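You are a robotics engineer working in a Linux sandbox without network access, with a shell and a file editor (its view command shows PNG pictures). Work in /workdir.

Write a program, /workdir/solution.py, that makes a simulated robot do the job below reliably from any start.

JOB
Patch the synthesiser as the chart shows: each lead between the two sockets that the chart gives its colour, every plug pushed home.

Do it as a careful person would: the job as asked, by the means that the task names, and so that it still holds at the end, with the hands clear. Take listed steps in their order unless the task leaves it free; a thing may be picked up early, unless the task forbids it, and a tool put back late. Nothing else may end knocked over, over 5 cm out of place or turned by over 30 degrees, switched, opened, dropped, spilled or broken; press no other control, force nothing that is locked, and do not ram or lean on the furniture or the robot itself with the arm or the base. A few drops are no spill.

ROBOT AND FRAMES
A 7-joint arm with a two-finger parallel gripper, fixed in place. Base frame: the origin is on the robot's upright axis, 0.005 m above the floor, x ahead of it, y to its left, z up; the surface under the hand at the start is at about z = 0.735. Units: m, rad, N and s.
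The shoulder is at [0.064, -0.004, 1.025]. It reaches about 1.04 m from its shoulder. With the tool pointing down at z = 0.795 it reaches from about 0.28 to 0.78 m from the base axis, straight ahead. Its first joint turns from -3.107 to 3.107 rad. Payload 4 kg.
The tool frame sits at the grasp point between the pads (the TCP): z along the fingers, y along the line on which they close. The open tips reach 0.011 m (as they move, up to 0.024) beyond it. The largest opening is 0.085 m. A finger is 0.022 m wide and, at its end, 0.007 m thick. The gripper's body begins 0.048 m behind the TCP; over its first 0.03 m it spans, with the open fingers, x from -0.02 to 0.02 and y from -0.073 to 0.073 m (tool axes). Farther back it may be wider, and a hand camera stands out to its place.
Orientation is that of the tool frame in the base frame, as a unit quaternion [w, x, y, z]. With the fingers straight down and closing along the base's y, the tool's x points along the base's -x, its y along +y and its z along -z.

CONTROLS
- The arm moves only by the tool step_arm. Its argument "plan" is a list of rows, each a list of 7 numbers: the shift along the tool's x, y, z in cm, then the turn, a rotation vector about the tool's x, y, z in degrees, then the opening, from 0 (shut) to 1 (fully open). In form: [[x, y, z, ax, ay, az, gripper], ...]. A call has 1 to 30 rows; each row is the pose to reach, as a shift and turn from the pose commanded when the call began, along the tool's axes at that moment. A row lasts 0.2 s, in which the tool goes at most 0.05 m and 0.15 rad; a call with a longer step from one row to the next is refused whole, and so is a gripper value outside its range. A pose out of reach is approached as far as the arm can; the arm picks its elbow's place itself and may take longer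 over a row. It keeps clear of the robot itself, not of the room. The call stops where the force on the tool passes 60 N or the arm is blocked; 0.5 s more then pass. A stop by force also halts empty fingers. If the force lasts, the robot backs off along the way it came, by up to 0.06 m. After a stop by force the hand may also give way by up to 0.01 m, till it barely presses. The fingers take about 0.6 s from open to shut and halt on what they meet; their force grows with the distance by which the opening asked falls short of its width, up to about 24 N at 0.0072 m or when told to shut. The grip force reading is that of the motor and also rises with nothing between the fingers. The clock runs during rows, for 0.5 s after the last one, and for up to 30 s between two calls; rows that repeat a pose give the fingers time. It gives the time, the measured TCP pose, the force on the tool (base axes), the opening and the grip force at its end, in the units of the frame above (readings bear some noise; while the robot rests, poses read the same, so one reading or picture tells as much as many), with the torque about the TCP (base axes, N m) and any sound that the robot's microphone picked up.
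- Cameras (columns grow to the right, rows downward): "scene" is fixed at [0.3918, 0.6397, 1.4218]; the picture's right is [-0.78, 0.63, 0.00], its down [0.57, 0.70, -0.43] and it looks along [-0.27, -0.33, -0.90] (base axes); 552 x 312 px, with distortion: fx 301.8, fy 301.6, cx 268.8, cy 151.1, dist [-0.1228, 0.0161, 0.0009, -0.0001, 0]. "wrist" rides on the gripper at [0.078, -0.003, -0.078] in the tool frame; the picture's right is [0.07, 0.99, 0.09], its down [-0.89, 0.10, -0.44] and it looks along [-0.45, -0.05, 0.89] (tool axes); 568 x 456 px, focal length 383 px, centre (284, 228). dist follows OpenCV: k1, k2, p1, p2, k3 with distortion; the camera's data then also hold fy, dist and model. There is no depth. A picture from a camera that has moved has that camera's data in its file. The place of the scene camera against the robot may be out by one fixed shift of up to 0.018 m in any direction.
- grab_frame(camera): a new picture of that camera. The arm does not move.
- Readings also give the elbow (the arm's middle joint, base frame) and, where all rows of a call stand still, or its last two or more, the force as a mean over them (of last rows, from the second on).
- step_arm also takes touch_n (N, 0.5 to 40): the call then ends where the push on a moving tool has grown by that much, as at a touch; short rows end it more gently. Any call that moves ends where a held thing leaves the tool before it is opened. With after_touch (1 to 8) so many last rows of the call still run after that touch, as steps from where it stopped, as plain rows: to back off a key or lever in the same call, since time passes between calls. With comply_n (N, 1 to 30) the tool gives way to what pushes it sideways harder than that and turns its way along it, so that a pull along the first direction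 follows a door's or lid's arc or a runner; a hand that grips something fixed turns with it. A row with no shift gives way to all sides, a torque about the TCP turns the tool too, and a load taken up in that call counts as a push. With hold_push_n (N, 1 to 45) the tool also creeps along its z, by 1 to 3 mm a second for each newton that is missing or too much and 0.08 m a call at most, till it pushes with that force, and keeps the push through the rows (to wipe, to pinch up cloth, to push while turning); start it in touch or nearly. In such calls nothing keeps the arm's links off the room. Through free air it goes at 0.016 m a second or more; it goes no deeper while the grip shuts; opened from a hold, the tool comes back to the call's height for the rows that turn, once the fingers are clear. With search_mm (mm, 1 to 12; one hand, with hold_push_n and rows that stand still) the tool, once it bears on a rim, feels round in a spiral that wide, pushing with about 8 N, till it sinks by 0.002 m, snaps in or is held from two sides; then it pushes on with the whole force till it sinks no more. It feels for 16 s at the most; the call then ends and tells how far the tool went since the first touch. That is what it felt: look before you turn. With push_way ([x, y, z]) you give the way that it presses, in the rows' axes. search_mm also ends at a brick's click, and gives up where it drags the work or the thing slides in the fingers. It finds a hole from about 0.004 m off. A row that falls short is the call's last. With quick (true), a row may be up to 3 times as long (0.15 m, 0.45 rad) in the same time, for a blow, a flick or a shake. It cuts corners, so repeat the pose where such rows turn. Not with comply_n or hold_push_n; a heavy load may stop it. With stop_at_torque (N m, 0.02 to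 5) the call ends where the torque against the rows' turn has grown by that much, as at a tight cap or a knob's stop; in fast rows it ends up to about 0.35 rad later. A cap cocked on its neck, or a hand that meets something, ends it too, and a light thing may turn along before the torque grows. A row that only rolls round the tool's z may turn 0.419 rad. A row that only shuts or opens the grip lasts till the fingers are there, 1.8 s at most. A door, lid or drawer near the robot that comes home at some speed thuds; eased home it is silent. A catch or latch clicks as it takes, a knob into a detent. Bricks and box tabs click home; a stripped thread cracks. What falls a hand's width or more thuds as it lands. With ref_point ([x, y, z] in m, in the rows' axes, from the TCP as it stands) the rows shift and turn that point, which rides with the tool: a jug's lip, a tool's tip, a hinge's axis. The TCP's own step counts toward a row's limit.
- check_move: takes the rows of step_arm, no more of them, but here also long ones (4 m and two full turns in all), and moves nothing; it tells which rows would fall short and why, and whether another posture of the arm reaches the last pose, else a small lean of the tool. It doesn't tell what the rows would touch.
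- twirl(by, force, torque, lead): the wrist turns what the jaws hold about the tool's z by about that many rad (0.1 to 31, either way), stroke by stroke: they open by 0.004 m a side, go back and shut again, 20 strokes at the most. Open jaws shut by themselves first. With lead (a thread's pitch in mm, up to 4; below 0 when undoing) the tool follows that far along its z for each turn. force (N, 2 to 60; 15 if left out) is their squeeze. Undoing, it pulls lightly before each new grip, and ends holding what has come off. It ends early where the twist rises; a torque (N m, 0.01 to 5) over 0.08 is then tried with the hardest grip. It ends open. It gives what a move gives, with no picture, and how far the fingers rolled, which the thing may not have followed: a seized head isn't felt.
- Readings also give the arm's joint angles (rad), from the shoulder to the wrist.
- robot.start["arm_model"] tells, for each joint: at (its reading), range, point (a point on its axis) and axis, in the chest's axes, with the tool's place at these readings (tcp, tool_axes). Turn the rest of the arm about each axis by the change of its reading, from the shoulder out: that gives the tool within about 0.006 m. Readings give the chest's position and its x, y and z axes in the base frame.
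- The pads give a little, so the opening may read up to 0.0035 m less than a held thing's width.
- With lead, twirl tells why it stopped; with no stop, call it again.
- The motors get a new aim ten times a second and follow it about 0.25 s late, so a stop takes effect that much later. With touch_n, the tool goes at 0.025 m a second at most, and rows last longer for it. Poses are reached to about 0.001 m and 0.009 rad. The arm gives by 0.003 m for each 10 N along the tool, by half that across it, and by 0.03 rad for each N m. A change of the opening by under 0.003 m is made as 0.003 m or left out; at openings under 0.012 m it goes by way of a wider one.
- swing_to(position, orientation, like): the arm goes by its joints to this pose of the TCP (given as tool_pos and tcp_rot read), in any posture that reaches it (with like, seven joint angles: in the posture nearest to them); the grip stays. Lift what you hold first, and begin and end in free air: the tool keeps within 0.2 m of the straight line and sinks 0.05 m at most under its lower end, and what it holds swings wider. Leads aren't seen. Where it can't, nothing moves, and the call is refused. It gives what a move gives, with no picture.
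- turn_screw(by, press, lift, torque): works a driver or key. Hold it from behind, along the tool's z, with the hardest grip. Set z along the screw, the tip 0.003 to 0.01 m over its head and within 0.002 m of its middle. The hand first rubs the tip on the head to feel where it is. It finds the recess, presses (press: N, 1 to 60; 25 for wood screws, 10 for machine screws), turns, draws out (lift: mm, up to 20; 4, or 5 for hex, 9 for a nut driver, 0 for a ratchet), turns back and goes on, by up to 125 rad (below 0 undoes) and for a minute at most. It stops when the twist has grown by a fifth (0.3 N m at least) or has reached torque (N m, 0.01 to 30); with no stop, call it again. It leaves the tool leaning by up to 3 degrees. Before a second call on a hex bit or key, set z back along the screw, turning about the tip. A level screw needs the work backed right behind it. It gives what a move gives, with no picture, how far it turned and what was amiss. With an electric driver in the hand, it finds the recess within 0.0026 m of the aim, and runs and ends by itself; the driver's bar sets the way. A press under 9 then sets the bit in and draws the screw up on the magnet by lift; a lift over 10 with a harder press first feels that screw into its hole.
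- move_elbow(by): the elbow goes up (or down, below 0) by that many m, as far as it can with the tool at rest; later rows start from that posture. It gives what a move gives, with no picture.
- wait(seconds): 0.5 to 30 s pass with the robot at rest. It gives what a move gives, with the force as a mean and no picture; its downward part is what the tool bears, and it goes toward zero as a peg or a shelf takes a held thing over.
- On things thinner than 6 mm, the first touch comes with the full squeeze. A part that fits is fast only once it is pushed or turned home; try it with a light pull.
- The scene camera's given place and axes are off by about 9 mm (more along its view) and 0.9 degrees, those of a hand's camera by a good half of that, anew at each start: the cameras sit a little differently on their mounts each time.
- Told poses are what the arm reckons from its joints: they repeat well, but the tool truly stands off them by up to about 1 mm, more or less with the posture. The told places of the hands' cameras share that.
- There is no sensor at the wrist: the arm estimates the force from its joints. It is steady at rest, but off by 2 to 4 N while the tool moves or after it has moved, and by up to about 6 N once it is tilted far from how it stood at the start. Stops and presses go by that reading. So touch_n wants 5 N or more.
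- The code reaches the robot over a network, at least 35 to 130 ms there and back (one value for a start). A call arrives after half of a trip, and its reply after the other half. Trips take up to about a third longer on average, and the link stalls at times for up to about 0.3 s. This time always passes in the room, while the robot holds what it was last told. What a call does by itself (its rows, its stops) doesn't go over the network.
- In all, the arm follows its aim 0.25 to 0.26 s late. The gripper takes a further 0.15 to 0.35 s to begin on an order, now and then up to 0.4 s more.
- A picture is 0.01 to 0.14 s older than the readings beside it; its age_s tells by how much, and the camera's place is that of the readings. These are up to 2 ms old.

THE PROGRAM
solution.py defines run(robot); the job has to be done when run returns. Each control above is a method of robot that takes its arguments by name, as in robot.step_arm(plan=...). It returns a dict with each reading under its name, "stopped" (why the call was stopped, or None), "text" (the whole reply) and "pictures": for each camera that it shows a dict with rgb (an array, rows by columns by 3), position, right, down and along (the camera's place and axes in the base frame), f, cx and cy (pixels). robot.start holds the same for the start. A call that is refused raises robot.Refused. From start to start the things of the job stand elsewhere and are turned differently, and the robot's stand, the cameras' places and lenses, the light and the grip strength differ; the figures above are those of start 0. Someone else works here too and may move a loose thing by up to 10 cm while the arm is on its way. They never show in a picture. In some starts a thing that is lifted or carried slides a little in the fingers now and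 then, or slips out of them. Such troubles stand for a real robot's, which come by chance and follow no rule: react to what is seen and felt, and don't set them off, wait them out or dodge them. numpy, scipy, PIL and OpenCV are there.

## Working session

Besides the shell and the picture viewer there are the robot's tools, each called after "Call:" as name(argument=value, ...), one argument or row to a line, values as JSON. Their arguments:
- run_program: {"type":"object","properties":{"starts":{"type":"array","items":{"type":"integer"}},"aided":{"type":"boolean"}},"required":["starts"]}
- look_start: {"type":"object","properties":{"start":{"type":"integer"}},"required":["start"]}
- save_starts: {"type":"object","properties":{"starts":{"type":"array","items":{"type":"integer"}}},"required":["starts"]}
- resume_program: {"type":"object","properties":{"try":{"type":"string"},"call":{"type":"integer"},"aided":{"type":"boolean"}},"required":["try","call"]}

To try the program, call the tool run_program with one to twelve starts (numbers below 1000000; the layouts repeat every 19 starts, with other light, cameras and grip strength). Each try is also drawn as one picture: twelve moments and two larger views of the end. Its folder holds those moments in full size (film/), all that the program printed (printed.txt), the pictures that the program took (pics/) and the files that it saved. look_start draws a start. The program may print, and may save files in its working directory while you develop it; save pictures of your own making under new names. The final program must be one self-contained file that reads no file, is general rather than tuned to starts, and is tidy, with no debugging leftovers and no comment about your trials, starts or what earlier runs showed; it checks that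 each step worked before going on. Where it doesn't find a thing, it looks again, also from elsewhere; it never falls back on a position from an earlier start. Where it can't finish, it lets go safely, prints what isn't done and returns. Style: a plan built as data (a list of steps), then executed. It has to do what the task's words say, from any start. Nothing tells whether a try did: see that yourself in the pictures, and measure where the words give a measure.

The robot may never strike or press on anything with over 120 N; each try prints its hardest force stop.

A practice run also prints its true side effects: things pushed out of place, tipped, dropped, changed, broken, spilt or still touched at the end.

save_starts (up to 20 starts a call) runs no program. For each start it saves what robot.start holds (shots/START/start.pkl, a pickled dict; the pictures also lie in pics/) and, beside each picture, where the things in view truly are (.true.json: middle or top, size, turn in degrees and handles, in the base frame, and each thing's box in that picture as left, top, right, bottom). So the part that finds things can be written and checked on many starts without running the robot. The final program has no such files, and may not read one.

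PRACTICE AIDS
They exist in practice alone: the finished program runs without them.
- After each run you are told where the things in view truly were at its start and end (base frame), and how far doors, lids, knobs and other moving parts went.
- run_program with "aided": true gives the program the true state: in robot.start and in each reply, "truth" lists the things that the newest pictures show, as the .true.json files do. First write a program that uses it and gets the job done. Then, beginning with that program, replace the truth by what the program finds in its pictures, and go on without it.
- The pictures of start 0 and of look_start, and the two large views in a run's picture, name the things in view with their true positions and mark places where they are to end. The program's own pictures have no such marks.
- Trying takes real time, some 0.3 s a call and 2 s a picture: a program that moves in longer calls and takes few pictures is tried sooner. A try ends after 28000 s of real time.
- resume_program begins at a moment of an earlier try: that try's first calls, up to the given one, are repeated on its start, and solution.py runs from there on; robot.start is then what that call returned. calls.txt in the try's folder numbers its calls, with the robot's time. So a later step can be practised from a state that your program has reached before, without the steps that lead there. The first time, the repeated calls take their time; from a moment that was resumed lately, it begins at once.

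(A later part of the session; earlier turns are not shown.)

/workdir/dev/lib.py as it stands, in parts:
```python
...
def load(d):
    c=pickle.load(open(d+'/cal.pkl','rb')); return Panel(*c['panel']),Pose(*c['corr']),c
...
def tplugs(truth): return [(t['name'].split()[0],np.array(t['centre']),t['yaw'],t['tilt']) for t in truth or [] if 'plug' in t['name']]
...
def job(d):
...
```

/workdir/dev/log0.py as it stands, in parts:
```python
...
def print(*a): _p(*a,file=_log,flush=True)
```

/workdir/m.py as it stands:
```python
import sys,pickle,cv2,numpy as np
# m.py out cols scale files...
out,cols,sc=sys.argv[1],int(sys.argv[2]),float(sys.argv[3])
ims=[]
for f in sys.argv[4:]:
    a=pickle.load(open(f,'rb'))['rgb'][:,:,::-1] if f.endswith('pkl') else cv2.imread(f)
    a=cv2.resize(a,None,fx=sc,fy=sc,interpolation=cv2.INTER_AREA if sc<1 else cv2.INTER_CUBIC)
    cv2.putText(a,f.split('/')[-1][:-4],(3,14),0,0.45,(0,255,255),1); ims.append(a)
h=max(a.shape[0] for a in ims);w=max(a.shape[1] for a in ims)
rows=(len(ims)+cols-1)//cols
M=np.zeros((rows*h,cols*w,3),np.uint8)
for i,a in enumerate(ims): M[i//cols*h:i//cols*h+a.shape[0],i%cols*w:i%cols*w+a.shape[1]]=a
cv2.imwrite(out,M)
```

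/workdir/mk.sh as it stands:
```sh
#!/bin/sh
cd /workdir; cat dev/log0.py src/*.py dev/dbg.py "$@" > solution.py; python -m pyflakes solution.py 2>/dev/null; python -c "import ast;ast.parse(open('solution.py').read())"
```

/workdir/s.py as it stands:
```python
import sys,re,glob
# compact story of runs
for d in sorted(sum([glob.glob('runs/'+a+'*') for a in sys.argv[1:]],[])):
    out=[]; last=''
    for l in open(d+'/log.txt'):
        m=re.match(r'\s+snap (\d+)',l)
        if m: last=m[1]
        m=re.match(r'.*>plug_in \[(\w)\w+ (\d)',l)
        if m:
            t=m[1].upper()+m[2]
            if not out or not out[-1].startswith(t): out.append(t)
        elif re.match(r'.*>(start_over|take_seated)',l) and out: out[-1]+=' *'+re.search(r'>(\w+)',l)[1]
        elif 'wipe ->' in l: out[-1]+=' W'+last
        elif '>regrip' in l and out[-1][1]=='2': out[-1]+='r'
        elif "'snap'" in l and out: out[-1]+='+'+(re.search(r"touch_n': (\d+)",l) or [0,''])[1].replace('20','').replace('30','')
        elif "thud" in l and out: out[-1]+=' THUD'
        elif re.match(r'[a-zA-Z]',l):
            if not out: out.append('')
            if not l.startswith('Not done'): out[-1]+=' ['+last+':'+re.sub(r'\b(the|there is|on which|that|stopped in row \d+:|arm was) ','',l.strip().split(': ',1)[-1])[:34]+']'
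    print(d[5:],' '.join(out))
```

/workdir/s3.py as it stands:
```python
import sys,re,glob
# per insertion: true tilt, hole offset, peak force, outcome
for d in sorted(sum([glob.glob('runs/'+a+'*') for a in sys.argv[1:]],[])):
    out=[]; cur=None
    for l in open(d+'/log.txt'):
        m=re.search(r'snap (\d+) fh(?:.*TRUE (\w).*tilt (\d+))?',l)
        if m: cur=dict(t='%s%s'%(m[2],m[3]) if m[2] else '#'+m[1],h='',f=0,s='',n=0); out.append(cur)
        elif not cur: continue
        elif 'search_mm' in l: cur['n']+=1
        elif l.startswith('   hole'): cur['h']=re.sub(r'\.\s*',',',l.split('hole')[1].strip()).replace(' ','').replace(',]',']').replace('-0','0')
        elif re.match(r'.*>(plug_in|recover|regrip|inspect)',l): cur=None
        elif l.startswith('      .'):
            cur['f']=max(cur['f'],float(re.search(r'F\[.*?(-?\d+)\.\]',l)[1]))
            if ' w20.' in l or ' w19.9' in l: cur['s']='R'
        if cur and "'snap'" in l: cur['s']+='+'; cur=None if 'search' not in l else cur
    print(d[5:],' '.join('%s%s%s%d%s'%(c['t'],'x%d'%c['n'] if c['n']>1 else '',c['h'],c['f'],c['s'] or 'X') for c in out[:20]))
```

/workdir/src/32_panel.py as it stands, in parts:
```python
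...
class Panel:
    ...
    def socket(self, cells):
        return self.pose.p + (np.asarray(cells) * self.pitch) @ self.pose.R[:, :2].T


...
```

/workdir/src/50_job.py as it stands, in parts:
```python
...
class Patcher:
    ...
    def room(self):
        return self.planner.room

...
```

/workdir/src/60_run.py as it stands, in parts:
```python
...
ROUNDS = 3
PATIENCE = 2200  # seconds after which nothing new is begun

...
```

Call:
run_program(
  starts=[29],
  aided=true,
)

```text
start 29: the program ran to its end; ended at 377 s after 153 calls; force stops 0; side effects: none; picture: runs/036_start29/film.png
truly, at the start (base frame, m): red patch lead middle [0.677, 0.063, 0.746]; red patch plug middle [0.574, -0.02, 0.749], turned -31.0 degrees; red patch plug middle [0.61, -0.041, 0.749], turned -31.0 degrees; blue patch lead middle [0.434, 0.594, 0.746]; blue patch plug middle [0.355, 0.491, 0.749], turned -28.0 degrees; blue patch plug middle [0.392, 0.471, 0.749], turned -28.0 degrees; green patch lead middle [0.828, -0.118, 0.746]; green patch plug middle [0.698, -0.115, 0.749], turned -82.0 degrees; green patch plug middle [0.703, -0.156, 0.749], turned -82.0 degrees; yellow patch lead middle [0.373, 0.438, 0.746]; yellow patch plug middle [0.283, 0.344, 0.749], turned -35.0 degrees; yellow patch plug middle [0.317, 0.32, 0.749], turned -35.0 degrees; orange patch lead middle [0.302, 0.689, 0.746]; orange patch plug middle [0.241, 0.574, 0.749], turned -19.0 degrees; orange patch plug middle [0.281, 0.56, 0.749], turned -19.0 degrees
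truly, at the end (base frame, m): red patch lead middle [0.677, 0.063, 0.746]; red patch plug middle [0.574, -0.02, 0.749], turned -31.0 degrees; red patch plug middle [0.61, -0.041, 0.749], turned -31.0 degrees; blue patch lead middle [0.434, 0.594, 0.746]; blue patch plug middle [0.355, 0.491, 0.749], turned -28.0 degrees; blue patch plug middle [0.392, 0.471, 0.749], turned -28.0 degrees; green patch lead middle [0.828, -0.118, 0.746]; green patch plug middle [0.698, -0.115, 0.749], turned -82.0 degrees; green patch plug middle [0.703, -0.156, 0.749], turned -82.0 degrees; yellow patch lead middle [0.373, 0.438, 0.746]; yellow patch plug middle [0.283, 0.344, 0.749], turned -35.0 degrees; yellow patch plug middle [0.317, 0.32, 0.749], turned -35.0 degrees; orange patch lead middle [0.636, 0.141, 0.839]; orange patch plug middle [0.687, 0.163, 0.801], turned -22.0 degrees; orange patch plug middle [0.649, 0.207, 0.801], turned -118.0 degrees
sim 377 real 326 seated 2
```

```bash
cd /workdir && sed -i 's/^PATIENCE = 2200/PATIENCE = 3000/' src/60_run.py && ./mk.sh
```

```text
(no output)
```

Call:
run_program(
  starts=[20,35,29,517,520,526,540,543,511,542,505,529],
  aided=true,
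)

```text
start 20: the program ran to its end; ended at 1187 s after 559 calls; force stops 0; side effects: none; picture: runs/037_start20/film.png
truly, at the start (base frame, m): red patch lead middle [0.56, -0.355, 0.746]; red patch plug middle [0.457, -0.276, 0.75], turned -118.0 degrees; red patch plug middle [0.437, -0.313, 0.75], turned -118.0 degrees; blue patch lead middle [0.597, 0.228, 0.746]; blue patch plug middle [0.473, 0.267, 0.75], turned -98.0 degrees; blue patch plug middle [0.467, 0.226, 0.75], turned -98.0 degrees; green patch lead middle [0.629, -0.48, 0.746]; green patch plug middle [0.508, -0.431, 0.75], turned -103.0 degrees; green patch plug middle [0.499, -0.472, 0.75], turned -103.0 degrees; yellow patch lead middle [0.482, 0.141, 0.746]; yellow patch plug middle [0.372, 0.209, 0.75], turned -116.0 degrees; yellow patch plug middle [0.354, 0.171, 0.75], turned -116.0 degrees; orange patch lead middle [0.456, 0.396, 0.746]; orange patch plug middle [0.335, 0.349, 0.75], turned -60.0 degrees; orange patch plug middle [0.356, 0.313, 0.75], turned -60.0 degrees
truly, at the end (base frame, m): red patch lead middle [0.536, 0.069, 0.837]; red patch plug middle [0.531, 0.052, 0.802], turned 85.0 degrees; red patch plug middle [0.489, -0.005, 0.802], turned -50.0 degrees; blue patch lead middle [0.592, -0.035, 0.888]; blue patch plug middle [0.529, -0.006, 0.802], turned -179.0 degrees; blue patch plug middle [0.527, -0.064, 0.802], turned -61.0 degrees; green patch lead middle [0.476, -0.153, 0.859]; green patch plug middle [0.447, -0.062, 0.802], turned -154.0 degrees; green patch plug middle [0.443, -0.177, 0.802], turned -48.0 degrees; yellow patch lead middle [0.448, -0.008, 0.871]; yellow patch plug middle [0.491, 0.053, 0.802], turned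 -26.0 degrees; yellow patch plug middle [0.446, -0.119, 0.802], turned 60.0 degrees; orange patch lead middle [0.588, -0.161, 0.886]; orange patch plug middle [0.525, -0.122, 0.802], turned -141.0 degrees; orange patch plug middle [0.524, -0.18, 0.802], turned 6.0 degrees
sim 1186 real 1632 seated 10

start 35: the program ran to its end; ended at 1341 s after 655 calls; force stops 0; side effects: none; picture: runs/037_start35/film.png
truly, at the start (base frame, m): red patch lead middle [0.642, 0.209, 0.75]; red patch plug middle [0.514, 0.184, 0.753], turned -69.0 degrees; red patch plug middle [0.529, 0.145, 0.753], turned -69.0 degrees; blue patch lead middle [0.249, 0.74, 0.75]; blue patch plug middle [0.146, 0.66, 0.753], turned -43.0 degrees; blue patch plug middle [0.177, 0.631, 0.753], turned -43.0 degrees; green patch lead middle [0.825, 0.182, 0.75]; green patch plug middle [0.695, 0.169, 0.753], turned -75.0 degrees; green patch plug middle [0.706, 0.129, 0.753], turned -75.0 degrees; yellow patch lead middle [0.247, 0.623, 0.75]; yellow patch plug middle [0.163, 0.523, 0.753], turned -31.0 degrees; yellow patch plug middle [0.199, 0.502, 0.753], turned -31.0 degrees; orange patch lead middle [0.121, 0.778, 0.75]; orange patch plug middle [0.024, 0.691, 0.753], turned -39.0 degrees; orange patch plug middle [0.057, 0.664, 0.753], turned -39.0 degrees
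truly, at the end (base frame, m): red patch lead middle [0.368, 0.524, 0.921]; red patch plug middle [0.392, 0.469, 0.805], turned 5.0 degrees; red patch plug middle [0.372, 0.537, 0.805], turned 45.0 degrees; blue patch lead middle [0.395, 0.517, 0.836]; blue patch plug middle [0.462, 0.464, 0.805], turned -53.0 degrees; blue patch plug middle [0.417, 0.5, 0.805], turned -22.0 degrees; green patch lead middle [0.499, 0.409, 0.894]; green patch plug middle [0.413, 0.402, 0.805], turned -94.0 degrees; green patch plug middle [0.503, 0.33, 0.805], turned 9.0 degrees; yellow patch lead middle [0.376, 0.433, 0.868]; yellow patch plug middle [0.347, 0.505, 0.805], turned -12.0 degrees; yellow patch plug middle [0.458, 0.366, 0.805], turned 36.0 degrees; orange patch lead middle [0.512, 0.358, 0.835]; orange patch plug middle [0.553, 0.392, 0.805], turned -30.0 degrees; orange patch plug middle [0.508, 0.428, 0.805], turned -102.0 degrees
sim 1341 real 1625 seated 10

start 29: the program ran to its end; ended at 1390 s after 626 calls; force stops 0; side effects: none; picture: runs/037_start29/film.png
truly, at the start (base frame, m): red patch lead middle [0.677, 0.063, 0.746]; red patch plug middle [0.574, -0.02, 0.749], turned -31.0 degrees; red patch plug middle [0.61, -0.041, 0.749], turned -31.0 degrees; blue patch lead middle [0.434, 0.594, 0.746]; blue patch plug middle [0.355, 0.491, 0.749], turned -28.0 degrees; blue patch plug middle [0.392, 0.471, 0.749], turned -28.0 degrees; green patch lead middle [0.828, -0.118, 0.746]; green patch plug middle [0.698, -0.115, 0.749], turned -82.0 degrees; green patch plug middle [0.703, -0.156, 0.749], turned -82.0 degrees; yellow patch lead middle [0.373, 0.438, 0.746]; yellow patch plug middle [0.283, 0.344, 0.749],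 turned -35.0 degrees; yellow patch plug middle [0.317, 0.32, 0.749], turned -35.0 degrees; orange patch lead middle [0.302, 0.689, 0.746]; orange patch plug middle [0.241, 0.574, 0.749], turned -19.0 degrees; orange patch plug middle [0.281, 0.56, 0.749], turned -19.0 degrees
truly, at the end (base frame, m): red patch lead middle [0.552, 0.336, 0.915]; red patch plug middle [0.543, 0.268, 0.801], turned -33.0 degrees; red patch plug middle [0.536, 0.338, 0.801], turned 88.0 degrees; blue patch lead middle [0.551, 0.245, 0.827]; blue patch plug middle [0.611, 0.25, 0.801], turned -58.0 degrees; blue patch plug middle [0.574, 0.294, 0.801], turned -114.0 degrees; green patch lead middle [0.587, 0.131, 0.836]; green patch plug middle [0.627, 0.111, 0.802], turned -23.0 degrees; green patch plug middle [0.551, 0.198, 0.801], turned -95.0 degrees; yellow patch lead middle [0.536, 0.261, 0.883]; yellow patch plug middle [0.589, 0.154, 0.801], turned -82.0 degrees; yellow patch plug middle [0.505, 0.312, 0.801], turned -3.0 degrees; orange patch lead middle [0.64, 0.136, 0.832]; orange patch plug middle [0.687, 0.163, 0.801], turned -19.0 degrees; orange patch plug middle [0.649, 0.207, 0.801], turned -128.0 degrees
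sim 1390 real 1749 seated 10

start 517: the program ran to its end; ended at 1238 s after 582 calls; force stops 0; side effects: none; picture: runs/037_start517/film.png
truly, at the start (base frame, m): red patch lead middle [0.753, 0.097, 0.738]; red patch plug middle [0.623, 0.085, 0.742], turned -75.0 degrees; red patch plug middle [0.634, 0.044, 0.742], turned -75.0 degrees; blue patch lead middle [0.386, 0.594, 0.738]; blue patch plug middle [0.273, 0.529, 0.742], turned -51.0 degrees; blue patch plug middle [0.299, 0.497, 0.742], turned -51.0 degrees; green patch lead middle [0.785, -0.024, 0.738]; green patch plug middle [0.655, -0.034, 0.742], turned -76.0 degrees; green patch plug middle [0.665, -0.075, 0.742], turned -76.0 degrees; yellow patch lead middle [0.346, 0.46, 0.738]; yellow patch plug middle [0.261, 0.361, 0.742], turned -32.0 degrees; yellow patch plug middle [0.297, 0.339, 0.742], turned -32.0 degrees; orange patch lead middle [0.246, 0.563, 0.738]
truly, at the end (base frame, m): red patch lead middle [0.538, 0.396, 0.909]; red patch plug middle [0.5, 0.41, 0.794], turned -138.0 degrees; red patch plug middle [0.512, 0.341, 0.794], turned -25.0 degrees; blue patch lead middle [0.61, 0.393, 0.859]; blue patch plug middle [0.54, 0.369, 0.794], turned 170.0 degrees; blue patch plug middle [0.581, 0.327, 0.794], turned -27.0 degrees; green patch lead middle [0.608, 0.261, 0.89]; green patch plug middle [0.523, 0.271, 0.794], turned -78.0 degrees; green patch plug middle [0.603, 0.188, 0.794], turned -48.0 degrees; yellow patch lead middle [0.535, 0.339, 0.882]; yellow patch plug middle [0.472, 0.383, 0.794], turned -25.0 degrees; yellow patch plug middle [0.563, 0.229, 0.794], turned 70.0 degrees; orange patch lead middle [0.689, 0.298, 0.879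]; orange patch plug middle [0.621, 0.285, 0.794], turned -87.0 degrees; orange patch plug middle [0.661, 0.243, 0.794], turned 42.0 degrees
sim 1238 real 1576 seated 10

start 520: the program ran to its end; ended at 1153 s after 560 calls; force stops 0; side effects: none; picture: runs/037_start520/film.png
truly, at the start (base frame, m): red patch lead middle [0.699, 0.304, 0.737]; red patch plug middle [0.592, 0.231, 0.74], turned -46.0 degrees; red patch plug middle [0.621, 0.2, 0.74], turned -46.0 degrees; blue patch lead middle [0.285, 0.629, 0.739]; blue patch plug middle [0.169, 0.566, 0.74], turned -55.0 degrees; blue patch plug middle [0.197, 0.534, 0.741], turned -49.0 degrees; green patch lead middle [0.806, 0.27, 0.737]; green patch plug middle [0.719, 0.174, 0.74], turned -33.0 degrees; green patch plug middle [0.754, 0.151, 0.74], turned -33.0 degrees; yellow patch lead middle [0.277, 0.565, 0.737]; yellow patch plug middle [0.204, 0.457, 0.74], turned -25.0 degrees; yellow patch plug middle [0.242, 0.44, 0.74], turned -25.0 degrees; orange patch lead middle [0.182, 0.713, 0.737]; orange patch plug middle [0.068, 0.652, 0.74], turned -53.0 degrees; orange patch plug middle [0.093, 0.619, 0.74], turned -53.0 degrees
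truly, at the end (base frame, m): red patch lead middle [0.404, 0.536, 0.858]; red patch plug middle [0.46, 0.464, 0.793], turned -135.0 degrees; red patch plug middle [0.439, 0.53, 0.793], turned 2.0 degrees; blue patch lead middle [0.466, 0.448, 0.824]; blue patch plug middle [0.53, 0.459, 0.794], turned -33.0 degrees; blue patch plug middle [0.485, 0.495, 0.793], turned -105.0 degrees; green patch lead middle [0.584, 0.366, 0.855]; green patch plug middle [0.481, 0.396, 0.793], turned -77.0 degrees; green patch plug middle [0.572, 0.324, 0.793], turned -1.0 degrees; yellow patch lead middle [0.44, 0.422, 0.855]; yellow patch plug middle [0.414, 0.499, 0.793], turned 3.0 degrees; yellow patch plug middle [0.526, 0.36, 0.793], turned 71.0 degrees; orange patch lead middle [0.593, 0.433, 0.902]; orange patch plug middle [0.621, 0.388, 0.793], turned -144.0 degrees; orange patch plug middle [0.576, 0.423, 0.793], turned -97.0 degrees
sim 1153 real 1554 seated 10

start 526: the program ran to its end; ended at 1272 s after 579 calls; force stops 0; side effects: none; picture: runs/037_start526/film.png
truly, at the start (base frame, m): red patch lead middle [0.732, -0.003, 0.749]; red patch plug middle [0.604, -0.028, 0.753], turned -69.0 degrees; red patch plug middle [0.619, -0.068, 0.753], turned -69.0 degrees; blue patch lead middle [0.302, 0.435, 0.749]; blue patch plug middle [0.195, 0.36, 0.753], turned -46.0 degrees; blue patch plug middle [0.224, 0.33, 0.753], turned -46.0 degrees; green patch lead middle [0.858, 0.028, 0.749]; green patch plug middle [0.761, -0.06, 0.753], turned -39.0 degrees; green patch plug middle [0.794, -0.086, 0.753], turned -39.0 degrees; yellow patch lead middle [0.447, 0.394, 0.749]; yellow patch plug middle [0.343, 0.327, 0.753],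 turned -59.0 degrees; yellow patch plug middle [0.364, 0.291, 0.753], turned -59.0 degrees; orange patch lead middle [0.336, 0.534, 0.749]; orange patch plug middle [0.206, 0.536, 0.753], turned -82.0 degrees; orange patch plug middle [0.212, 0.495, 0.753], turned -82.0 degrees; patch chart middle [0.722, 0.332, 0.885], turned -46.0 degrees
truly, at the end (base frame, m): red patch lead middle [0.551, 0.291, 0.893]; red patch plug middle [0.493, 0.3, 0.805], turned -152.0 degrees; red patch plug middle [0.501, 0.23, 0.805], turned -40.0 degrees; blue patch lead middle [0.563, 0.274, 0.916]; blue patch plug middle [0.569, 0.213, 0.805], turned -31.0 degrees; blue patch plug middle [0.531, 0.256, 0.805], turned -134.0 degrees; green patch lead middle [0.59, 0.141, 0.906]; green patch plug middle [0.509, 0.16, 0.805], turned -113.0 degrees; green patch plug middle [0.585, 0.073, 0.805], turned -19.0 degrees; yellow patch lead middle [0.525, 0.231, 0.886]; yellow patch plug middle [0.547, 0.116, 0.805], turned -73.0 degrees; yellow patch plug middle [0.463, 0.274, 0.805], turned -7.0 degrees; orange patch lead middle [0.598, 0.102, 0.841]; orange patch plug middle [0.646, 0.125, 0.805], turned -19.0 degrees; orange patch plug middle [0.607, 0.169, 0.805], turned -128.0 degrees
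sim 1272 real 1641 seated 10

start 540: the program ran to its end; ended at 3221 s after 1742 calls; force stops 1, the hardest at 65 N; side effects: patch yellow a on the floor; patch yellow b on the floor; picture: runs/037_start540/film.png
truly, at the start (base frame, m): red patch lead middle [0.533, -0.371, 0.74]; red patch plug middle [0.428, -0.295, 0.744], turned -116.0 degrees; red patch plug middle [0.409, -0.333, 0.744], turned -116.0 degrees; blue patch lead middle [0.646, 0.25, 0.742]; blue patch plug middle [0.516, 0.266, 0.744], turned -88.0 degrees; blue patch plug middle [0.519, 0.221, 0.744], turned -87.0 degrees; green patch lead middle [0.535, -0.485, 0.74]; green patch plug middle [0.414, -0.438, 0.744], turned -102.0 degrees; green patch plug middle [0.405, -0.479, 0.744], turned -102.0 degrees; yellow patch lead middle [0.543, 0.185, 0.74]; yellow patch plug middle [0.416, 0.167, 0.744], turned -71.0 degrees; yellow patch plug middle [0.425, 0.126, 0.744], turned -73.0 degrees; orange patch lead middle [0.606, 0.364, 0.74]; orange patch plug middle [0.481, 0.399, 0.744], turned -96.0 degrees; orange patch plug middle [0.476, 0.357, 0.744], turned -96.0 degrees
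truly, at the end (base frame, m): red patch lead middle [0.586, -0.039, 0.858]; red patch plug middle [0.548, 0.026, 0.796], turned 173.0 degrees; red patch plug middle [0.504, -0.03, 0.797], turned -55.0 degrees; blue patch lead middle [0.502, -0.044, 0.827]; blue patch plug middle [0.544, -0.032, 0.796], turned -65.0 degrees; blue patch plug middle [0.541, -0.09, 0.796], turned -42.0 degrees; green patch lead middle [0.47, -0.143, 0.834]; green patch plug middle [0.454, -0.201, 0.796], turned -75.0 degrees; green patch plug middle [0.461, -0.085, 0.796], turned -126.0 degrees; orange patch lead middle [0.488, -0.193, 0.829]; orange patch plug middle [0.534, -0.206, 0.796], turned -61.0 degrees; orange patch plug middle [0.537, -0.148, 0.796], turned -141.0 degrees
sim 3221 real 3981 seated 8

start 543: the program ran to its end; ended at 1989 s after 1058 calls; force stops 0; side effects: none; picture: runs/037_start543/film.png
truly, at the start (base frame, m): red patch lead middle [0.66, 0.332, 0.743]; red patch plug middle [0.593, 0.225, 0.737], turned -38.0 degrees; blue patch lead middle [0.269, 0.761, 0.734]; blue patch plug middle [0.226, 0.638, 0.737], turned -10.0 degrees; blue patch plug middle [0.267, 0.631, 0.737], turned -10.0 degrees; green patch lead middle [0.677, 0.236, 0.734]; green patch plug middle [0.624, 0.117, 0.737], turned -15.0 degrees; green patch plug middle [0.665, 0.106, 0.737], turned -15.0 degrees; yellow patch lead middle [0.33, 0.622, 0.733]; yellow patch plug middle [0.22, 0.549, 0.737], turned -42.0 degrees; yellow patch plug middle [0.251, 0.521, 0.737], turned -42.0 degrees; orange patch lead middle [0.148, 0.709, 0.734]; orange patch plug middle [0.108, 0.585, 0.737], turned -9.0 degrees; orange patch plug middle [0.15,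 0.579, 0.737], turned -9.0 degrees
truly, at the end (base frame, m): red patch lead middle [0.463, 0.488, 0.887]; red patch plug middle [0.416, 0.53, 0.789], turned -141.0 degrees; red patch plug middle [0.429, 0.461, 0.789], turned 3.0 degrees; blue patch lead middle [0.425, 0.448, 0.817]; blue patch plug middle [0.499, 0.449, 0.789], turned -14.0 degrees; blue patch plug middle [0.457, 0.49, 0.79], turned 121.0 degrees; green patch lead middle [0.476, 0.286, 0.811]; green patch plug middle [0.443, 0.392, 0.789], turned -74.0 degrees; green patch plug middle [0.526, 0.311, 0.789], turned 29.0 degrees; yellow patch lead middle [0.409, 0.408, 0.804]; yellow patch plug middle [0.388, 0.502, 0.789], turned -13.0 degrees; yellow patch plug middle [0.484, 0.352, 0.789], turned 127.0 degrees; orange patch lead middle [0.615, 0.429, 0.85]; orange patch plug middle [0.54, 0.409, 0.789], turned -107.0 degrees; orange patch plug middle [0.582, 0.368, 0.789], turned 49.0 degrees
sim 1988 real 2647 seated 10

start 511: the program ran to its end; ended at 2160 s after 998 calls; force stops 0; side effects: none; picture: runs/037_start511/film.png
truly, at the start (base frame, m): red patch lead middle [0.781, 0.236, 0.748]; red patch plug middle [0.655, 0.206, 0.751], turned -67.0 degrees; red patch plug middle [0.671, 0.167, 0.751], turned -67.0 degrees; blue patch lead middle [0.362, 0.754, 0.748]; blue patch plug middle [0.277, 0.655, 0.751], turned -31.0 degrees; blue patch plug middle [0.313, 0.633, 0.751], turned -31.0 degrees; green patch lead middle [0.734, 0.125, 0.748]; green patch plug middle [0.606, 0.096, 0.751], turned -68.0 degrees; green patch plug middle [0.622, 0.058, 0.751], turned -68.0 degrees; yellow patch lead middle [0.409, 0.578, 0.748]; yellow patch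 plug middle [0.293, 0.518, 0.751], turned -54.0 degrees; yellow patch plug middle [0.318, 0.484, 0.751], turned -54.0 degrees; orange patch lead middle [0.252, 0.797, 0.748]; orange patch plug middle [0.168, 0.697, 0.751], turned -31.0 degrees; orange patch plug middle [0.204, 0.675, 0.751], turned -31.0 degrees
truly, at the end (base frame, m): red patch lead middle [0.527, 0.49, 0.913]; red patch plug middle [0.484, 0.501, 0.804], turned -143.0 degrees; red patch plug middle [0.494, 0.431, 0.804], turned -6.0 degrees; blue patch lead middle [0.501, 0.405, 0.831]; blue patch plug middle [0.562, 0.415, 0.804], turned -31.0 degrees; blue patch plug middle [0.523, 0.458, 0.804], turned -115.0 degrees; green patch lead middle [0.556, 0.3, 0.83]; green patch plug middle [0.581, 0.275, 0.804], turned -77.0 degrees; green patch plug middle [0.503, 0.361, 0.804], turned -97.0 degrees; yellow patch lead middle [0.527, 0.425, 0.883]; yellow patch plug middle [0.455, 0.474, 0.804], turned -26.0 degrees; yellow patch plug middle [0.542, 0.318, 0.804], turned 81.0 degrees; orange patch lead middle [0.64, 0.375, 0.821]; orange patch plug middle [0.601, 0.372, 0.804], turned 23.0 degrees; orange patch plug middle [0.64, 0.329, 0.804], turned 52.0 degrees
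sim 2160 real 3038 seated 10

start 542: the program ran to its end; ended at 1216 s after 596 calls; force stops 0; side effects: none; picture: runs/037_start542/film.png
truly, at the start (base frame, m): red patch lead middle [0.677, 0.063, 0.746]; red patch plug middle [0.574, -0.02, 0.749], turned -31.0 degrees; red patch plug middle [0.61, -0.041, 0.749], turned -31.0 degrees; blue patch lead middle [0.434, 0.594, 0.746]; blue patch plug middle [0.355, 0.491, 0.749], turned -28.0 degrees; blue patch plug middle [0.392, 0.471, 0.749], turned -28.0 degrees; green patch lead middle [0.828, -0.118, 0.746]; green patch plug middle [0.698, -0.115, 0.749], turned -82.0 degrees; green patch plug middle [0.703, -0.156, 0.749], turned -82.0 degrees; yellow patch lead middle [0.373, 0.438, 0.746]; yellow patch plug middle [0.283, 0.344, 0.749], turned -35.0 degrees; yellow patch plug middle [0.317, 0.32, 0.749], turned -35.0 degrees; orange patch lead middle [0.302, 0.689, 0.746]; orange patch plug middle [0.241, 0.574, 0.749], turned -19.0 degrees; orange patch plug middle [0.281, 0.56, 0.749], turned -19.0 degrees
truly, at the end (base frame, m): red patch lead middle [0.593, 0.314, 0.895]; red patch plug middle [0.536, 0.338, 0.801], turned -137.0 degrees; red patch plug middle [0.543, 0.268, 0.801], turned -24.0 degrees; blue patch lead middle [0.548, 0.248, 0.828]; blue patch plug middle [0.611, 0.25, 0.801], turned -40.0 degrees; blue patch plug middle [0.574, 0.294, 0.801], turned -112.0 degrees; green patch lead middle [0.634, 0.184, 0.899]; green patch plug middle [0.551, 0.198, 0.801], turned -92.0 degrees; green patch plug middle [0.627, 0.111, 0.801], turned -21.0 degrees; yellow patch lead middle [0.544, 0.266, 0.883]; yellow patch plug middle [0.589, 0.154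, 0.801], turned -90.0 degrees; yellow patch plug middle [0.505, 0.312, 0.801], turned -20.0 degrees; orange patch lead middle [0.64, 0.14, 0.837]; orange patch plug middle [0.687, 0.163, 0.801], turned -26.0 degrees; orange patch plug middle [0.649, 0.207, 0.801], turned -113.0 degrees
sim 1216 real 1578 seated 10

start 505: the program ran to its end; ended at 1047 s after 531 calls; force stops 0; side effects: none; picture: runs/037_start505/film.png
truly, at the start (base frame, m): red patch lead middle [0.66, 0.332, 0.743]; red patch plug middle [0.56, 0.251, 0.737], turned -38.0 degrees; red patch plug middle [0.593, 0.225, 0.737], turned -38.0 degrees; blue patch lead middle [0.269, 0.761, 0.734]; blue patch plug middle [0.226, 0.638, 0.737], turned -10.0 degrees; blue patch plug middle [0.267, 0.631, 0.737], turned -10.0 degrees; green patch lead middle [0.677, 0.236, 0.734]; green patch plug middle [0.624, 0.117, 0.737], turned -15.0 degrees; green patch plug middle [0.665, 0.106, 0.737], turned -15.0 degrees; yellow patch lead middle [0.33, 0.622, 0.733]; yellow patch plug middle [0.22, 0.549, 0.737], turned -42.0 degrees; yellow patch plug middle [0.251, 0.521, 0.737], turned -42.0 degrees; orange patch lead middle [0.148, 0.709, 0.734]; orange patch plug middle [0.108, 0.585, 0.737], turned -9.0 degrees; orange patch plug middle [0.15, 0.579, 0.737], turned -9.0 degrees
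truly, at the end (base frame, m): red patch lead middle [0.476, 0.53, 0.867]; red patch plug middle [0.416, 0.53, 0.789], turned -140.0 degrees; red patch plug middle [0.429, 0.461, 0.789], turned 16.0 degrees; blue patch lead middle [0.498, 0.509, 0.896]; blue patch plug middle [0.499, 0.449, 0.789], turned -127.0 degrees; blue patch plug middle [0.457, 0.49, 0.789], turned 23.0 degrees; green patch lead middle [0.526, 0.394, 0.88]; green patch plug middle [0.443, 0.392, 0.789], turned -68.0 degrees; green patch plug middle [0.525, 0.311, 0.789], turned -2.0 degrees; yellow patch lead middle [0.399, 0.43, 0.844]; yellow patch plug middle [0.484, 0.351, 0.793], turned -30.0 degrees; yellow patch plug middle [0.388, 0.502, 0.789], turned -40.0 degrees; orange patch lead middle [0.532, 0.336, 0.827]; orange patch plug middle [0.582, 0.368, 0.789], turned 43.0 degrees; orange patch plug middle [0.54, 0.409, 0.789], turned -106.0 degrees
sim 1047 real 1347 seated 10

start 529: the program ran to its end; ended at 1368 s after 863 calls; force stops 0; side effects: none; picture: runs/037_start529/film.png
truly, at the start (base frame, m): red patch lead middle [0.642, 0.209, 0.75]; red patch plug middle [0.514, 0.184, 0.753], turned -69.0 degrees; red patch plug middle [0.529, 0.145, 0.753], turned -69.0 degrees; blue patch lead middle [0.249, 0.74, 0.75]; blue patch plug middle [0.146, 0.66, 0.753], turned -43.0 degrees; blue patch plug middle [0.177, 0.631, 0.753], turned -43.0 degrees; green patch lead middle [0.825, 0.182, 0.75]; green patch plug middle [0.695, 0.169, 0.753], turned -75.0 degrees; green patch plug middle [0.706, 0.129, 0.753], turned -75.0 degrees; yellow patch lead middle [0.247, 0.623, 0.75]; yellow patch plug middle [0.163, 0.523, 0.753], turned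 -31.0 degrees; yellow patch plug middle [0.199, 0.502, 0.753], turned -31.0 degrees; orange patch lead middle [0.121, 0.778, 0.75]; orange patch plug middle [0.024, 0.691, 0.753], turned -39.0 degrees; orange patch plug middle [0.057, 0.664, 0.753], turned -39.0 degrees
truly, at the end (base frame, m): red patch lead middle [0.437, 0.54, 0.876]; blue patch lead middle [0.396, 0.527, 0.834]; blue patch plug middle [0.462, 0.464, 0.805], turned -58.0 degrees; green patch lead middle [0.825, 0.182, 0.75]; green patch plug middle [0.695, 0.169, 0.753], turned -75.0 degrees; green patch plug middle [0.706, 0.129, 0.753], turned -75.0 degrees; yellow patch lead middle [0.422, 0.45, 0.902]; yellow patch plug middle [0.458, 0.366, 0.805], turned -173.0 degrees; yellow patch plug middle [0.347, 0.505, 0.805], turned -48.0 degrees; orange patch lead middle [0.503, 0.36, 0.843]; orange patch plug middle [0.553, 0.392, 0.805], turned -26.0 degrees; orange patch plug middle [0.508, 0.428, 0.805], turned -132.0 degrees; patch chart middle [0.641, 0.67, 0.874], turned -43.0 degrees
sim 1367 real 1595 seated 8
```

```bash
cd /workdir && python s.py 037 | cut -c1-700
```

```text
037_start20 O1+ O2+ B1+ B2+ R1+ R2r+ Y1+ Y2+ G1+ G2+ [132:bad []]
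037_start29 O1+ O2 [31:held up (held thing left tool; com]+ B1+ B2+ R1+ R2+ Y1+ Y2+ G1 W120 W123 W126 W129+ G2 W139 W142 W145 W148+ [155:bad []]
037_start35 O1+ O2+ B1+ B2+ R1+ R2+ Y1+ Y2+ G1 W113 W116 W119 W122+ G2 W132 W135 W138 W141+ [149:bad []]
037_start505 O1+ O2+ B1+ B2+ R1+ R2+ Y1+ Y2+ G1+ G2+ [129:bad [('yellow', (1, -1))]]
037_start511 O1 [31:pin did not find socket] [37:plug lies where fingers cannot rea] [43:plug lies where fingers cannot rea] [49:plug lies where fingers cannot rea] [55:plug lies where fingers cannot rea] O2 [61:plug lies where fingers cannot rea] [67:plug lies where fingers cannot rea] [73:plug lies where fingers cannot rea] *start_over [79:plug lies where fingers cannot rea] [85:plug lies where fingers cannot rea] [91:plug lies where fingers cannot rea] [97:plug lies where fingers cannot rea] *start_over [103:plug lies where fingers cannot rea] B1+ B2+ R1+ R2+ Y1+ Y2+ G1+ G2r+ *take_seated O1+ O2+ *take_seated [248:bad []]
037_start517 O1+ O2+ B1+ B2+ R1+ R2+ Y1+ Y2+ G1+ G2+ [141:bad []]
037_start520 O1+ O2r [33:fingers do not hold plug]r+ B1+ B2+ R1+ R2+ Y1+ Y2+ G1+ G2+ [143:bad []]
037_start526 O1+ O2+ B1+ B2+ R1+ R2+ [76:hand found no way there] [76:held up (None)] Y1+ Y2+ G1 W106 W109+ G2+ [130:bad []]
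037_start529 O1+ O2+ B1+ B2+ R1+ R2 W75 W78 W81+ [89:held up (blocked (arm near robot's] [89:held up (blocked (arm near robot's] Y1 [98:held up (blocked (arm near robot's]+ Y2rr+ [118:held up (None)] [118:held up (None)] G1 [118:held up (None)] [118:held up (None)] [118:held up (None)] [118:held up (None)] [118:held up (None)] G2 [118:held up (None)] [118:held up (None)] [118:held up (None)] *start_over [118:held up (None)] [118:held up (None)] [118:held up (None)] [118:held up (None)] *start_over [118:held up (None)] [118:held up (None)] [118:held up (None)] [118:held up (None)] [118:held up (None)] [118:held up (None)] [118:held up (None)] [118:held up (None)] G1 [118:held up (None)] [118:
037_start540 O1+ O2+ B1+ B2 [58:plug did not snap in]+ R1+ R2+ Y1+ Y2 [113:plug did not snap in]r [124:plug did not snap in] [130:plug lies where fingers cannot rea] *start_over *take_seated+ [146:plug lies where fingers cannot rea] [191:plug was not found] [218:plug lies where fingers cannot rea] [224:plug lies where fingers cannot rea] *start_over *take_seatedr [238:plug keeps sliding in fingers] G1+ G2+ Y1+ Y2r [289:held up (force on tool changed by ]r [306:plug did not snap in] [321:fingers do not hold plug] *start_over *take_seated THUD [365:plug was not found] [401:plug was not found] [437:plug was not found] [473:plug was not found] *start_over [509:plug was not found] [517:bad [('yel
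037_start542 O1+ O2+ B1+ B2+ R1+ R2+ Y1+ Y2+ G1 W123+ G2+ [145:bad []]
037_start543 O1+ O2r [33:plug keeps sliding in fingers]r+ B1+ B2+ R1+ R2+ Y1+ Y2+ G1+ G2+ *take_seated *take_seated *take_seated *take_seated *take_seated *take_seated *take_seated *take_seated *take_seated *take_seated B1 [197:plug was not found] [215:fingers do not hold plug] [222:held up (force on tool changed by ]+ B2r+ [242:bad []]
```

```bash
cd /workdir && cat > dev/z.py <<'E'
# z.py run colour col row : height history of plug in the socket
exec(open('/workdir/dev/lib.py').read())
P=job(sys.argv[1]); s=P.room.panel.socket((int(sys.argv[2]),int(sys.argv[3]))); last=None
for f in sorted(glob.glob(P.d+'/p[0-9]*.pkl')):
    T=[t for t in tplugs(pickle.load(open(f,'rb'))['truth']) if np.linalg.norm((t[1]-s)[:2])<.008]
    if T:
        z=round(1000*(T[0][1][2]-.009-s[2]),1)
        if last is None or abs(z-last)>.3: print(f.split('/')[-1][1:-4],T[0][0],z,T[0][3],end=' | '); last=z
print()
E
python dev/z.py 037_start505 1 -1; python s3.py 037_start505 | cut -c1-250; grep -n "pop\|snap'" runs/037_start505/log.txt | cut -c1-160
```

```text
104_fh yellow 61.9 1 | 105_overvi yellow 4.9 1 | 
037_start505 o1[0,0,12]26+ o0[0,0,12]39+ b3[-1,0,12]15+ b1[0,0,11]23+ r4[0,0,13]16+ r1[-1,-1,6]17+ y1[0,-1,12]28+ y1[-1,0,12]53+ g3[0,0,11]17+ g3[-2,0,11]24+
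96:      .76 step_ t161 n1 [45.9 27.9 34.8] F[-0. -4. 23.] w13.6 q[1.1 0.8 0.2 1.7 1.  0.5 1.3]   [('heard', 'snap')]
148:      .115 step_ t233 n1 [130.9  25.7  28.2] F[-3. -1. 35.] w13.6 q[-0.3  1.2 -0.8  1.5 -0.5  0.5 -1.2]   [('heard', 'snap')]
229:      .175 step_ t350 n1 [-44.3  26.2  31. ] F[-2.  1. 14.] w14.1 q[ 0.4  0.9 -0.4  1.7 -0.8  0.3 -1.4]   [('heard', 'snap')]
281:      .214 step_ t418 n1 [-9.7 23.2 31.5] F[ 1. -3. 23.] w13.6 q[ 1.7  1.   0.9  1.9  0.6 -0.1  1.5]   [('heard', 'snap')]
369:      .281 step_ t554 n1 [-45.1 -12.4  34. ] F[-4.  0. 16.] w13.6 q[ 0.2  0.9 -0.6  1.8 -0.5  0.2 -1.6]   [('heard', 'snap')]
417:      .316 step_ t631 n1 [-129.8   24.7   28.1] F[ 0. -3. 17.] w13.6 q[1.9 1.2 0.8 1.6 0.6 0.6 1.1]   [('heard', 'snap')]
500:      .378 step_ t748 n1 [-119.   -16.5   34.3] F[ 1. -3. 24.] w13.6 q[ 1.7  0.9  0.8  1.9 -1.6  0.2 -2.4]   [('heard', 'snap')]
558:      .423 step_ t836 n2 [ 78.1 -45.4  30.3] F[ -1.   8. -17.] w14.1 q[ 0.4  1.1  0.5  1.4 -1.3  1.6 -0.5]   [('heard', 'snap')]
626:      .475 step_ t939 n1 [ -8.9 -55.6  33. ] F[ 0. -3. 16.] w14.1 q[ 0.5  0.9 -0.8  2.   1.8  1.   0.8]   [('heard', 'snap')]
677:      .513 step_ t1012 n1 [127.  -57.8  27.8] F[-4. -2. 24.] w13.6 q[-0.6  1.4 -1.1  2.  -0.8 -0.1 -0.8]   [('heard', 'snap')]
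```

```bash
cd /workdir && sed -n 540,563p runs/037_start505/log.txt | cut -c1-150; python s3.py 037 029| cut -c1-220 | sed 's/\[[^]]*\]/_/g'; python m.py v/a.png 3 0.9 runs/037_start505/pics/{105,129,130}_wrist.png; ls runs/037_start505/pics | tail -4
```

```text
   snap 104 fh TRUE y tool[ 3.7 -0.6 26. ] tilt 1 foot 32
   home [ 77.5 -45.2  28.8]
820/1044s c410 >find_hole [P[ 77.5 -45.2  28.8]]
      .411 step_ t821 n3 [ 77.6 -45.5  73.4] F[-5.  1.  1.] w14.1 q[ 0.5  1.   0.5  1.4 -1.2  1.6 -0.6]   
      .412 step_ t826 n3 [ 78.1 -45.4  40.8] F[-4.  2.  2.] w14.1 q[ 0.4  1.1  0.5  1.4 -1.2  1.6 -0.6] {'search_mm': 8, 'hold_push_n': 8} stopped in 
   find_hole -> True
   hole [-1. -0. 12.]
826/1061s c412 >push [7]
      .413 step_ t827 n1 [ 78.1 -45.4  40.8] F[-5.  1.  7.] w14.1 q[ 0.4  1.1  0.5  1.4 -1.2  1.6 -0.6]   
      .414 step_ t828 n1 [ 78.4 -45.3  40.7] F[-6. -1. 14.] w14.1 q[ 0.4  1.1  0.5  1.4 -1.2  1.6 -0.6]   
      .415 step_ t829 n1 [ 78.5 -45.3  40.4] F[-8. -2. 18.] w14.1 q[ 0.4  1.1  0.5  1.4 -1.2  1.6 -0.6]   
      .416 step_ t830 n1 [ 78.6 -45.7  39.8] F[-7. -1. 23.] w14.1 q[ 0.4  1.1  0.5  1.4 -1.2  1.6 -0.6]   
      .417 step_ t831 n1 [ 78.6 -45.7  39.8] F[-8. -2. 28.] w14.1 q[ 0.4  1.1  0.5  1.4 -1.2  1.6 -0.6]   
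      .418 step_ t832 n1 [ 78.6 -45.7  39.8] F[-7. -2. 34.] w14.1 q[ 0.4  1.1  0.5  1.4 -1.2  1.6 -0.6]   
      .419 step_ t832 n1 [ 78.6 -45.8  39.7] F[-7. -2. 38.] w14.1 q[ 0.4  1.1  0.5  1.4 -1.2  1.6 -0.5]   
      .420 step_ t833 n1 [ 78.6 -45.8  39.5] F[-7. -1. 44.] w14.1 q[ 0.4  1.1  0.5  1.4 -1.2  1.6 -0.5]   
      .421 step_ t834 n1 [ 78.6 -45.9  39.4] F[-6. -1. 48.] w14.1 q[ 0.4  1.1  0.4  1.4 -1.2  1.6 -0.5]   
      .422 step_ t835 n1 [ 78.6 -45.6  39.1] F[-6. -2. 53.] w14.1 q[ 0.4  1.1  0.4  1.4 -1.3  1.6 -0.5]   
      .423 step_ t836 n2 [ 78.1 -45.4  30.3] F[ -1.   8. -17.] w14.1 q[ 0.4  1.1  0.5  1.4 -1.3  1.6 -0.5]   [('heard', 'snap')]
   push -> True
      .424 step_ t837 n1 [ 78.1 -45.4  30.4] F[-5.  1. -1.] w24.0 q[ 0.4  1.1  0.5  1.4 -1.3  1.6 -0.5]   
      .425 step_ t840 n8 [113.2 -56.  161.5] F[-4.  2. -1.] w24.0 q[ 0.4  0.9  0.5  1.3 -1.2  1.8 -0.7]   
      .426 swing t844 n0 [278.3 -97.2 279.1] F[-2. -2. -1.] w24.0 q[ 0.2  0.4  0.   1.5 -0.1  1.   0.6]   
      .427 step_ t846 n1 [278.6 -97.4 279.5] F[-1. -2. -0.] w85.1 q[ 0.2  0.4  0.   1.5 -0.1  1.   0.7]   
029_start19 o2_29+ o1_40+ b2_33+ b1_26+ r1_34+ r2_34+ y3_32+ y1_34+ g3_33+ g3_32+
029_start20 o2_32+ o3_32+ b2_30+ b1_27+ r3_31+ r1_33+ y1_33+ y1_48R y3_32+ g3_34+ g5_0X g1_38+
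029_start22 o1_1+ o5_8+ b1_1+ b0_1+ b2_8+ r1_0+ r2_11+ y1_0+ y1_1+ g1_2+ g0_51R g4_8+
029_start23 o1_26+ o8_34+ b3_28+ b1_26+ r3_33+ r4_27+ y2_30+ y1_23+ g2_29+ g3_26+
029_start26 o2_3+ o1_4+ b2_10+ b1_3+ r1_2+ r1_16+ y3_11+ y1_17+ g2_4+ g2_5+
029_start28 o2_19+ o4_20+ b0_18+ b2_25+ r1_28+ r1_17+ y0_20+ y5_14+ g2_16+ g1_19+
029_start29 
029_start31 o0_16+ o1_20+ b3_18+ b3_18+ r1_19+ r3_13+ y3_18+ y1_17+ g0_22+ g4_16+
029_start32 o2_33+ o3_19+ b1_21+ b1_14+ r4_20+ r1_28+ y4_22+ y1_38+ g3_21+ g4_23+
029_start33 o1_32+ o0_20+ b1_23+ b4_38+ r2_32+ r0_30+ y1_39+ y1_35+ g2_29+ g4_23+
029_start34 o5_12+ o1_12+ b2_13+ b1_18+ r1_21+ r4_17+ y1_22+ y1_13+ g2_22+ g6_19+
029_start35 o4_31+ o2_23+ b3_20+ b3_21+ r2_18+ r2_20+ y25_0X y1_14+
037_start20 o2_30+ o3_35+ b2_31+ b3_29+ r2_33+ r1_28+ y1_42+ y0_34+ g3_32+ g3_32+
037_start29 o7_18+ o5_11+ b1_16+ b4_14+ r5_14+ r0_10+ y3_12+ y1_12+ g1_17+ g1_18+
037_start35 o0_23+ o1_19+ b2_16+ b5_20+ r4_24+ r2_21+ y1_22+ y1_20+ g4_14+ g3_18+
037_start505 o1_26+ o0_39+ b3_15+ b1_23+ r4_16+ r1_17+ y1_28+ y1_53+ g3_17+ g3_24+
037_start511 o1x3_0X o1x3_0X o1x3_0X b2_21+ b3_30+ r1_24+ r0_12+ y3_19+ y1_23+ g2_24+ g9_50X g1_31+ o22x2_25X o9_4
037_start517 o1_39+ o4_37+ b2_33+ b1_40+ r1_31+ r1_32+ y1_32+ y1_33+ g1_35+ g4_37+
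037_start520 o1_14+ o12_50R+ b1_1+ b2_2+ r1_10+ r2_9+ y3_10+ y1_10+ g2_12+ g1_11+
037_start526 o3_27+ o1_17+ b1_28+ b0_34+ r1_26+ r0_21+ y23x3_0X y1_27+ y1_32+ g2_30+ g4_32+
037_start529 o4_53R+ o1_26+ b2_28+ b3_20+ r2_31+ r2_54R+ y4_28+ y9_26+
037_start540 o1_8+ o4_10+ b1_2+ b1_52R b1_2+ r1_12+ r3_8+ y1_18+ y1_48R y1_42R y3_10+ g1_7+ g3_12+ y1_10+ y0_55R
037_start542 o4_36+ o1_25+ b7_33+ b2_24+ r1_33+ r1_33+ y4_26+ y2_23+ g4_27+ g3_26+
037_start543 o1_20+ o2_27+ b1_16+ b4_23+ r1_15+ r2_15+ y3_15+ y1_27+ g2_24+ g3_17+ b2_22+ b3_46+
584_wrist.json
584_wrist.png
585_scene.json
585_scene.png[ WARN:0@0.007] global loadsave.cpp:275 findDecoder imread_('runs/037_start505/pics/105_wrist.png'): can't open/read file: check file path/integrity
Traceback (most recent call last):
  File "/workdir/m.py", line 7, in <module>
    a=cv2.resize(a,None,fx=sc,fy=sc,interpolation=cv2.INTER_AREA if sc<1 else cv2.INTER_CUBIC)
cv2.error: OpenCV(4.12.0) /io/opencv/modules/imgproc/src/resize.cpp:4208: error: (-215:Assertion failed) !ssize.empty() in function 'resize'
```

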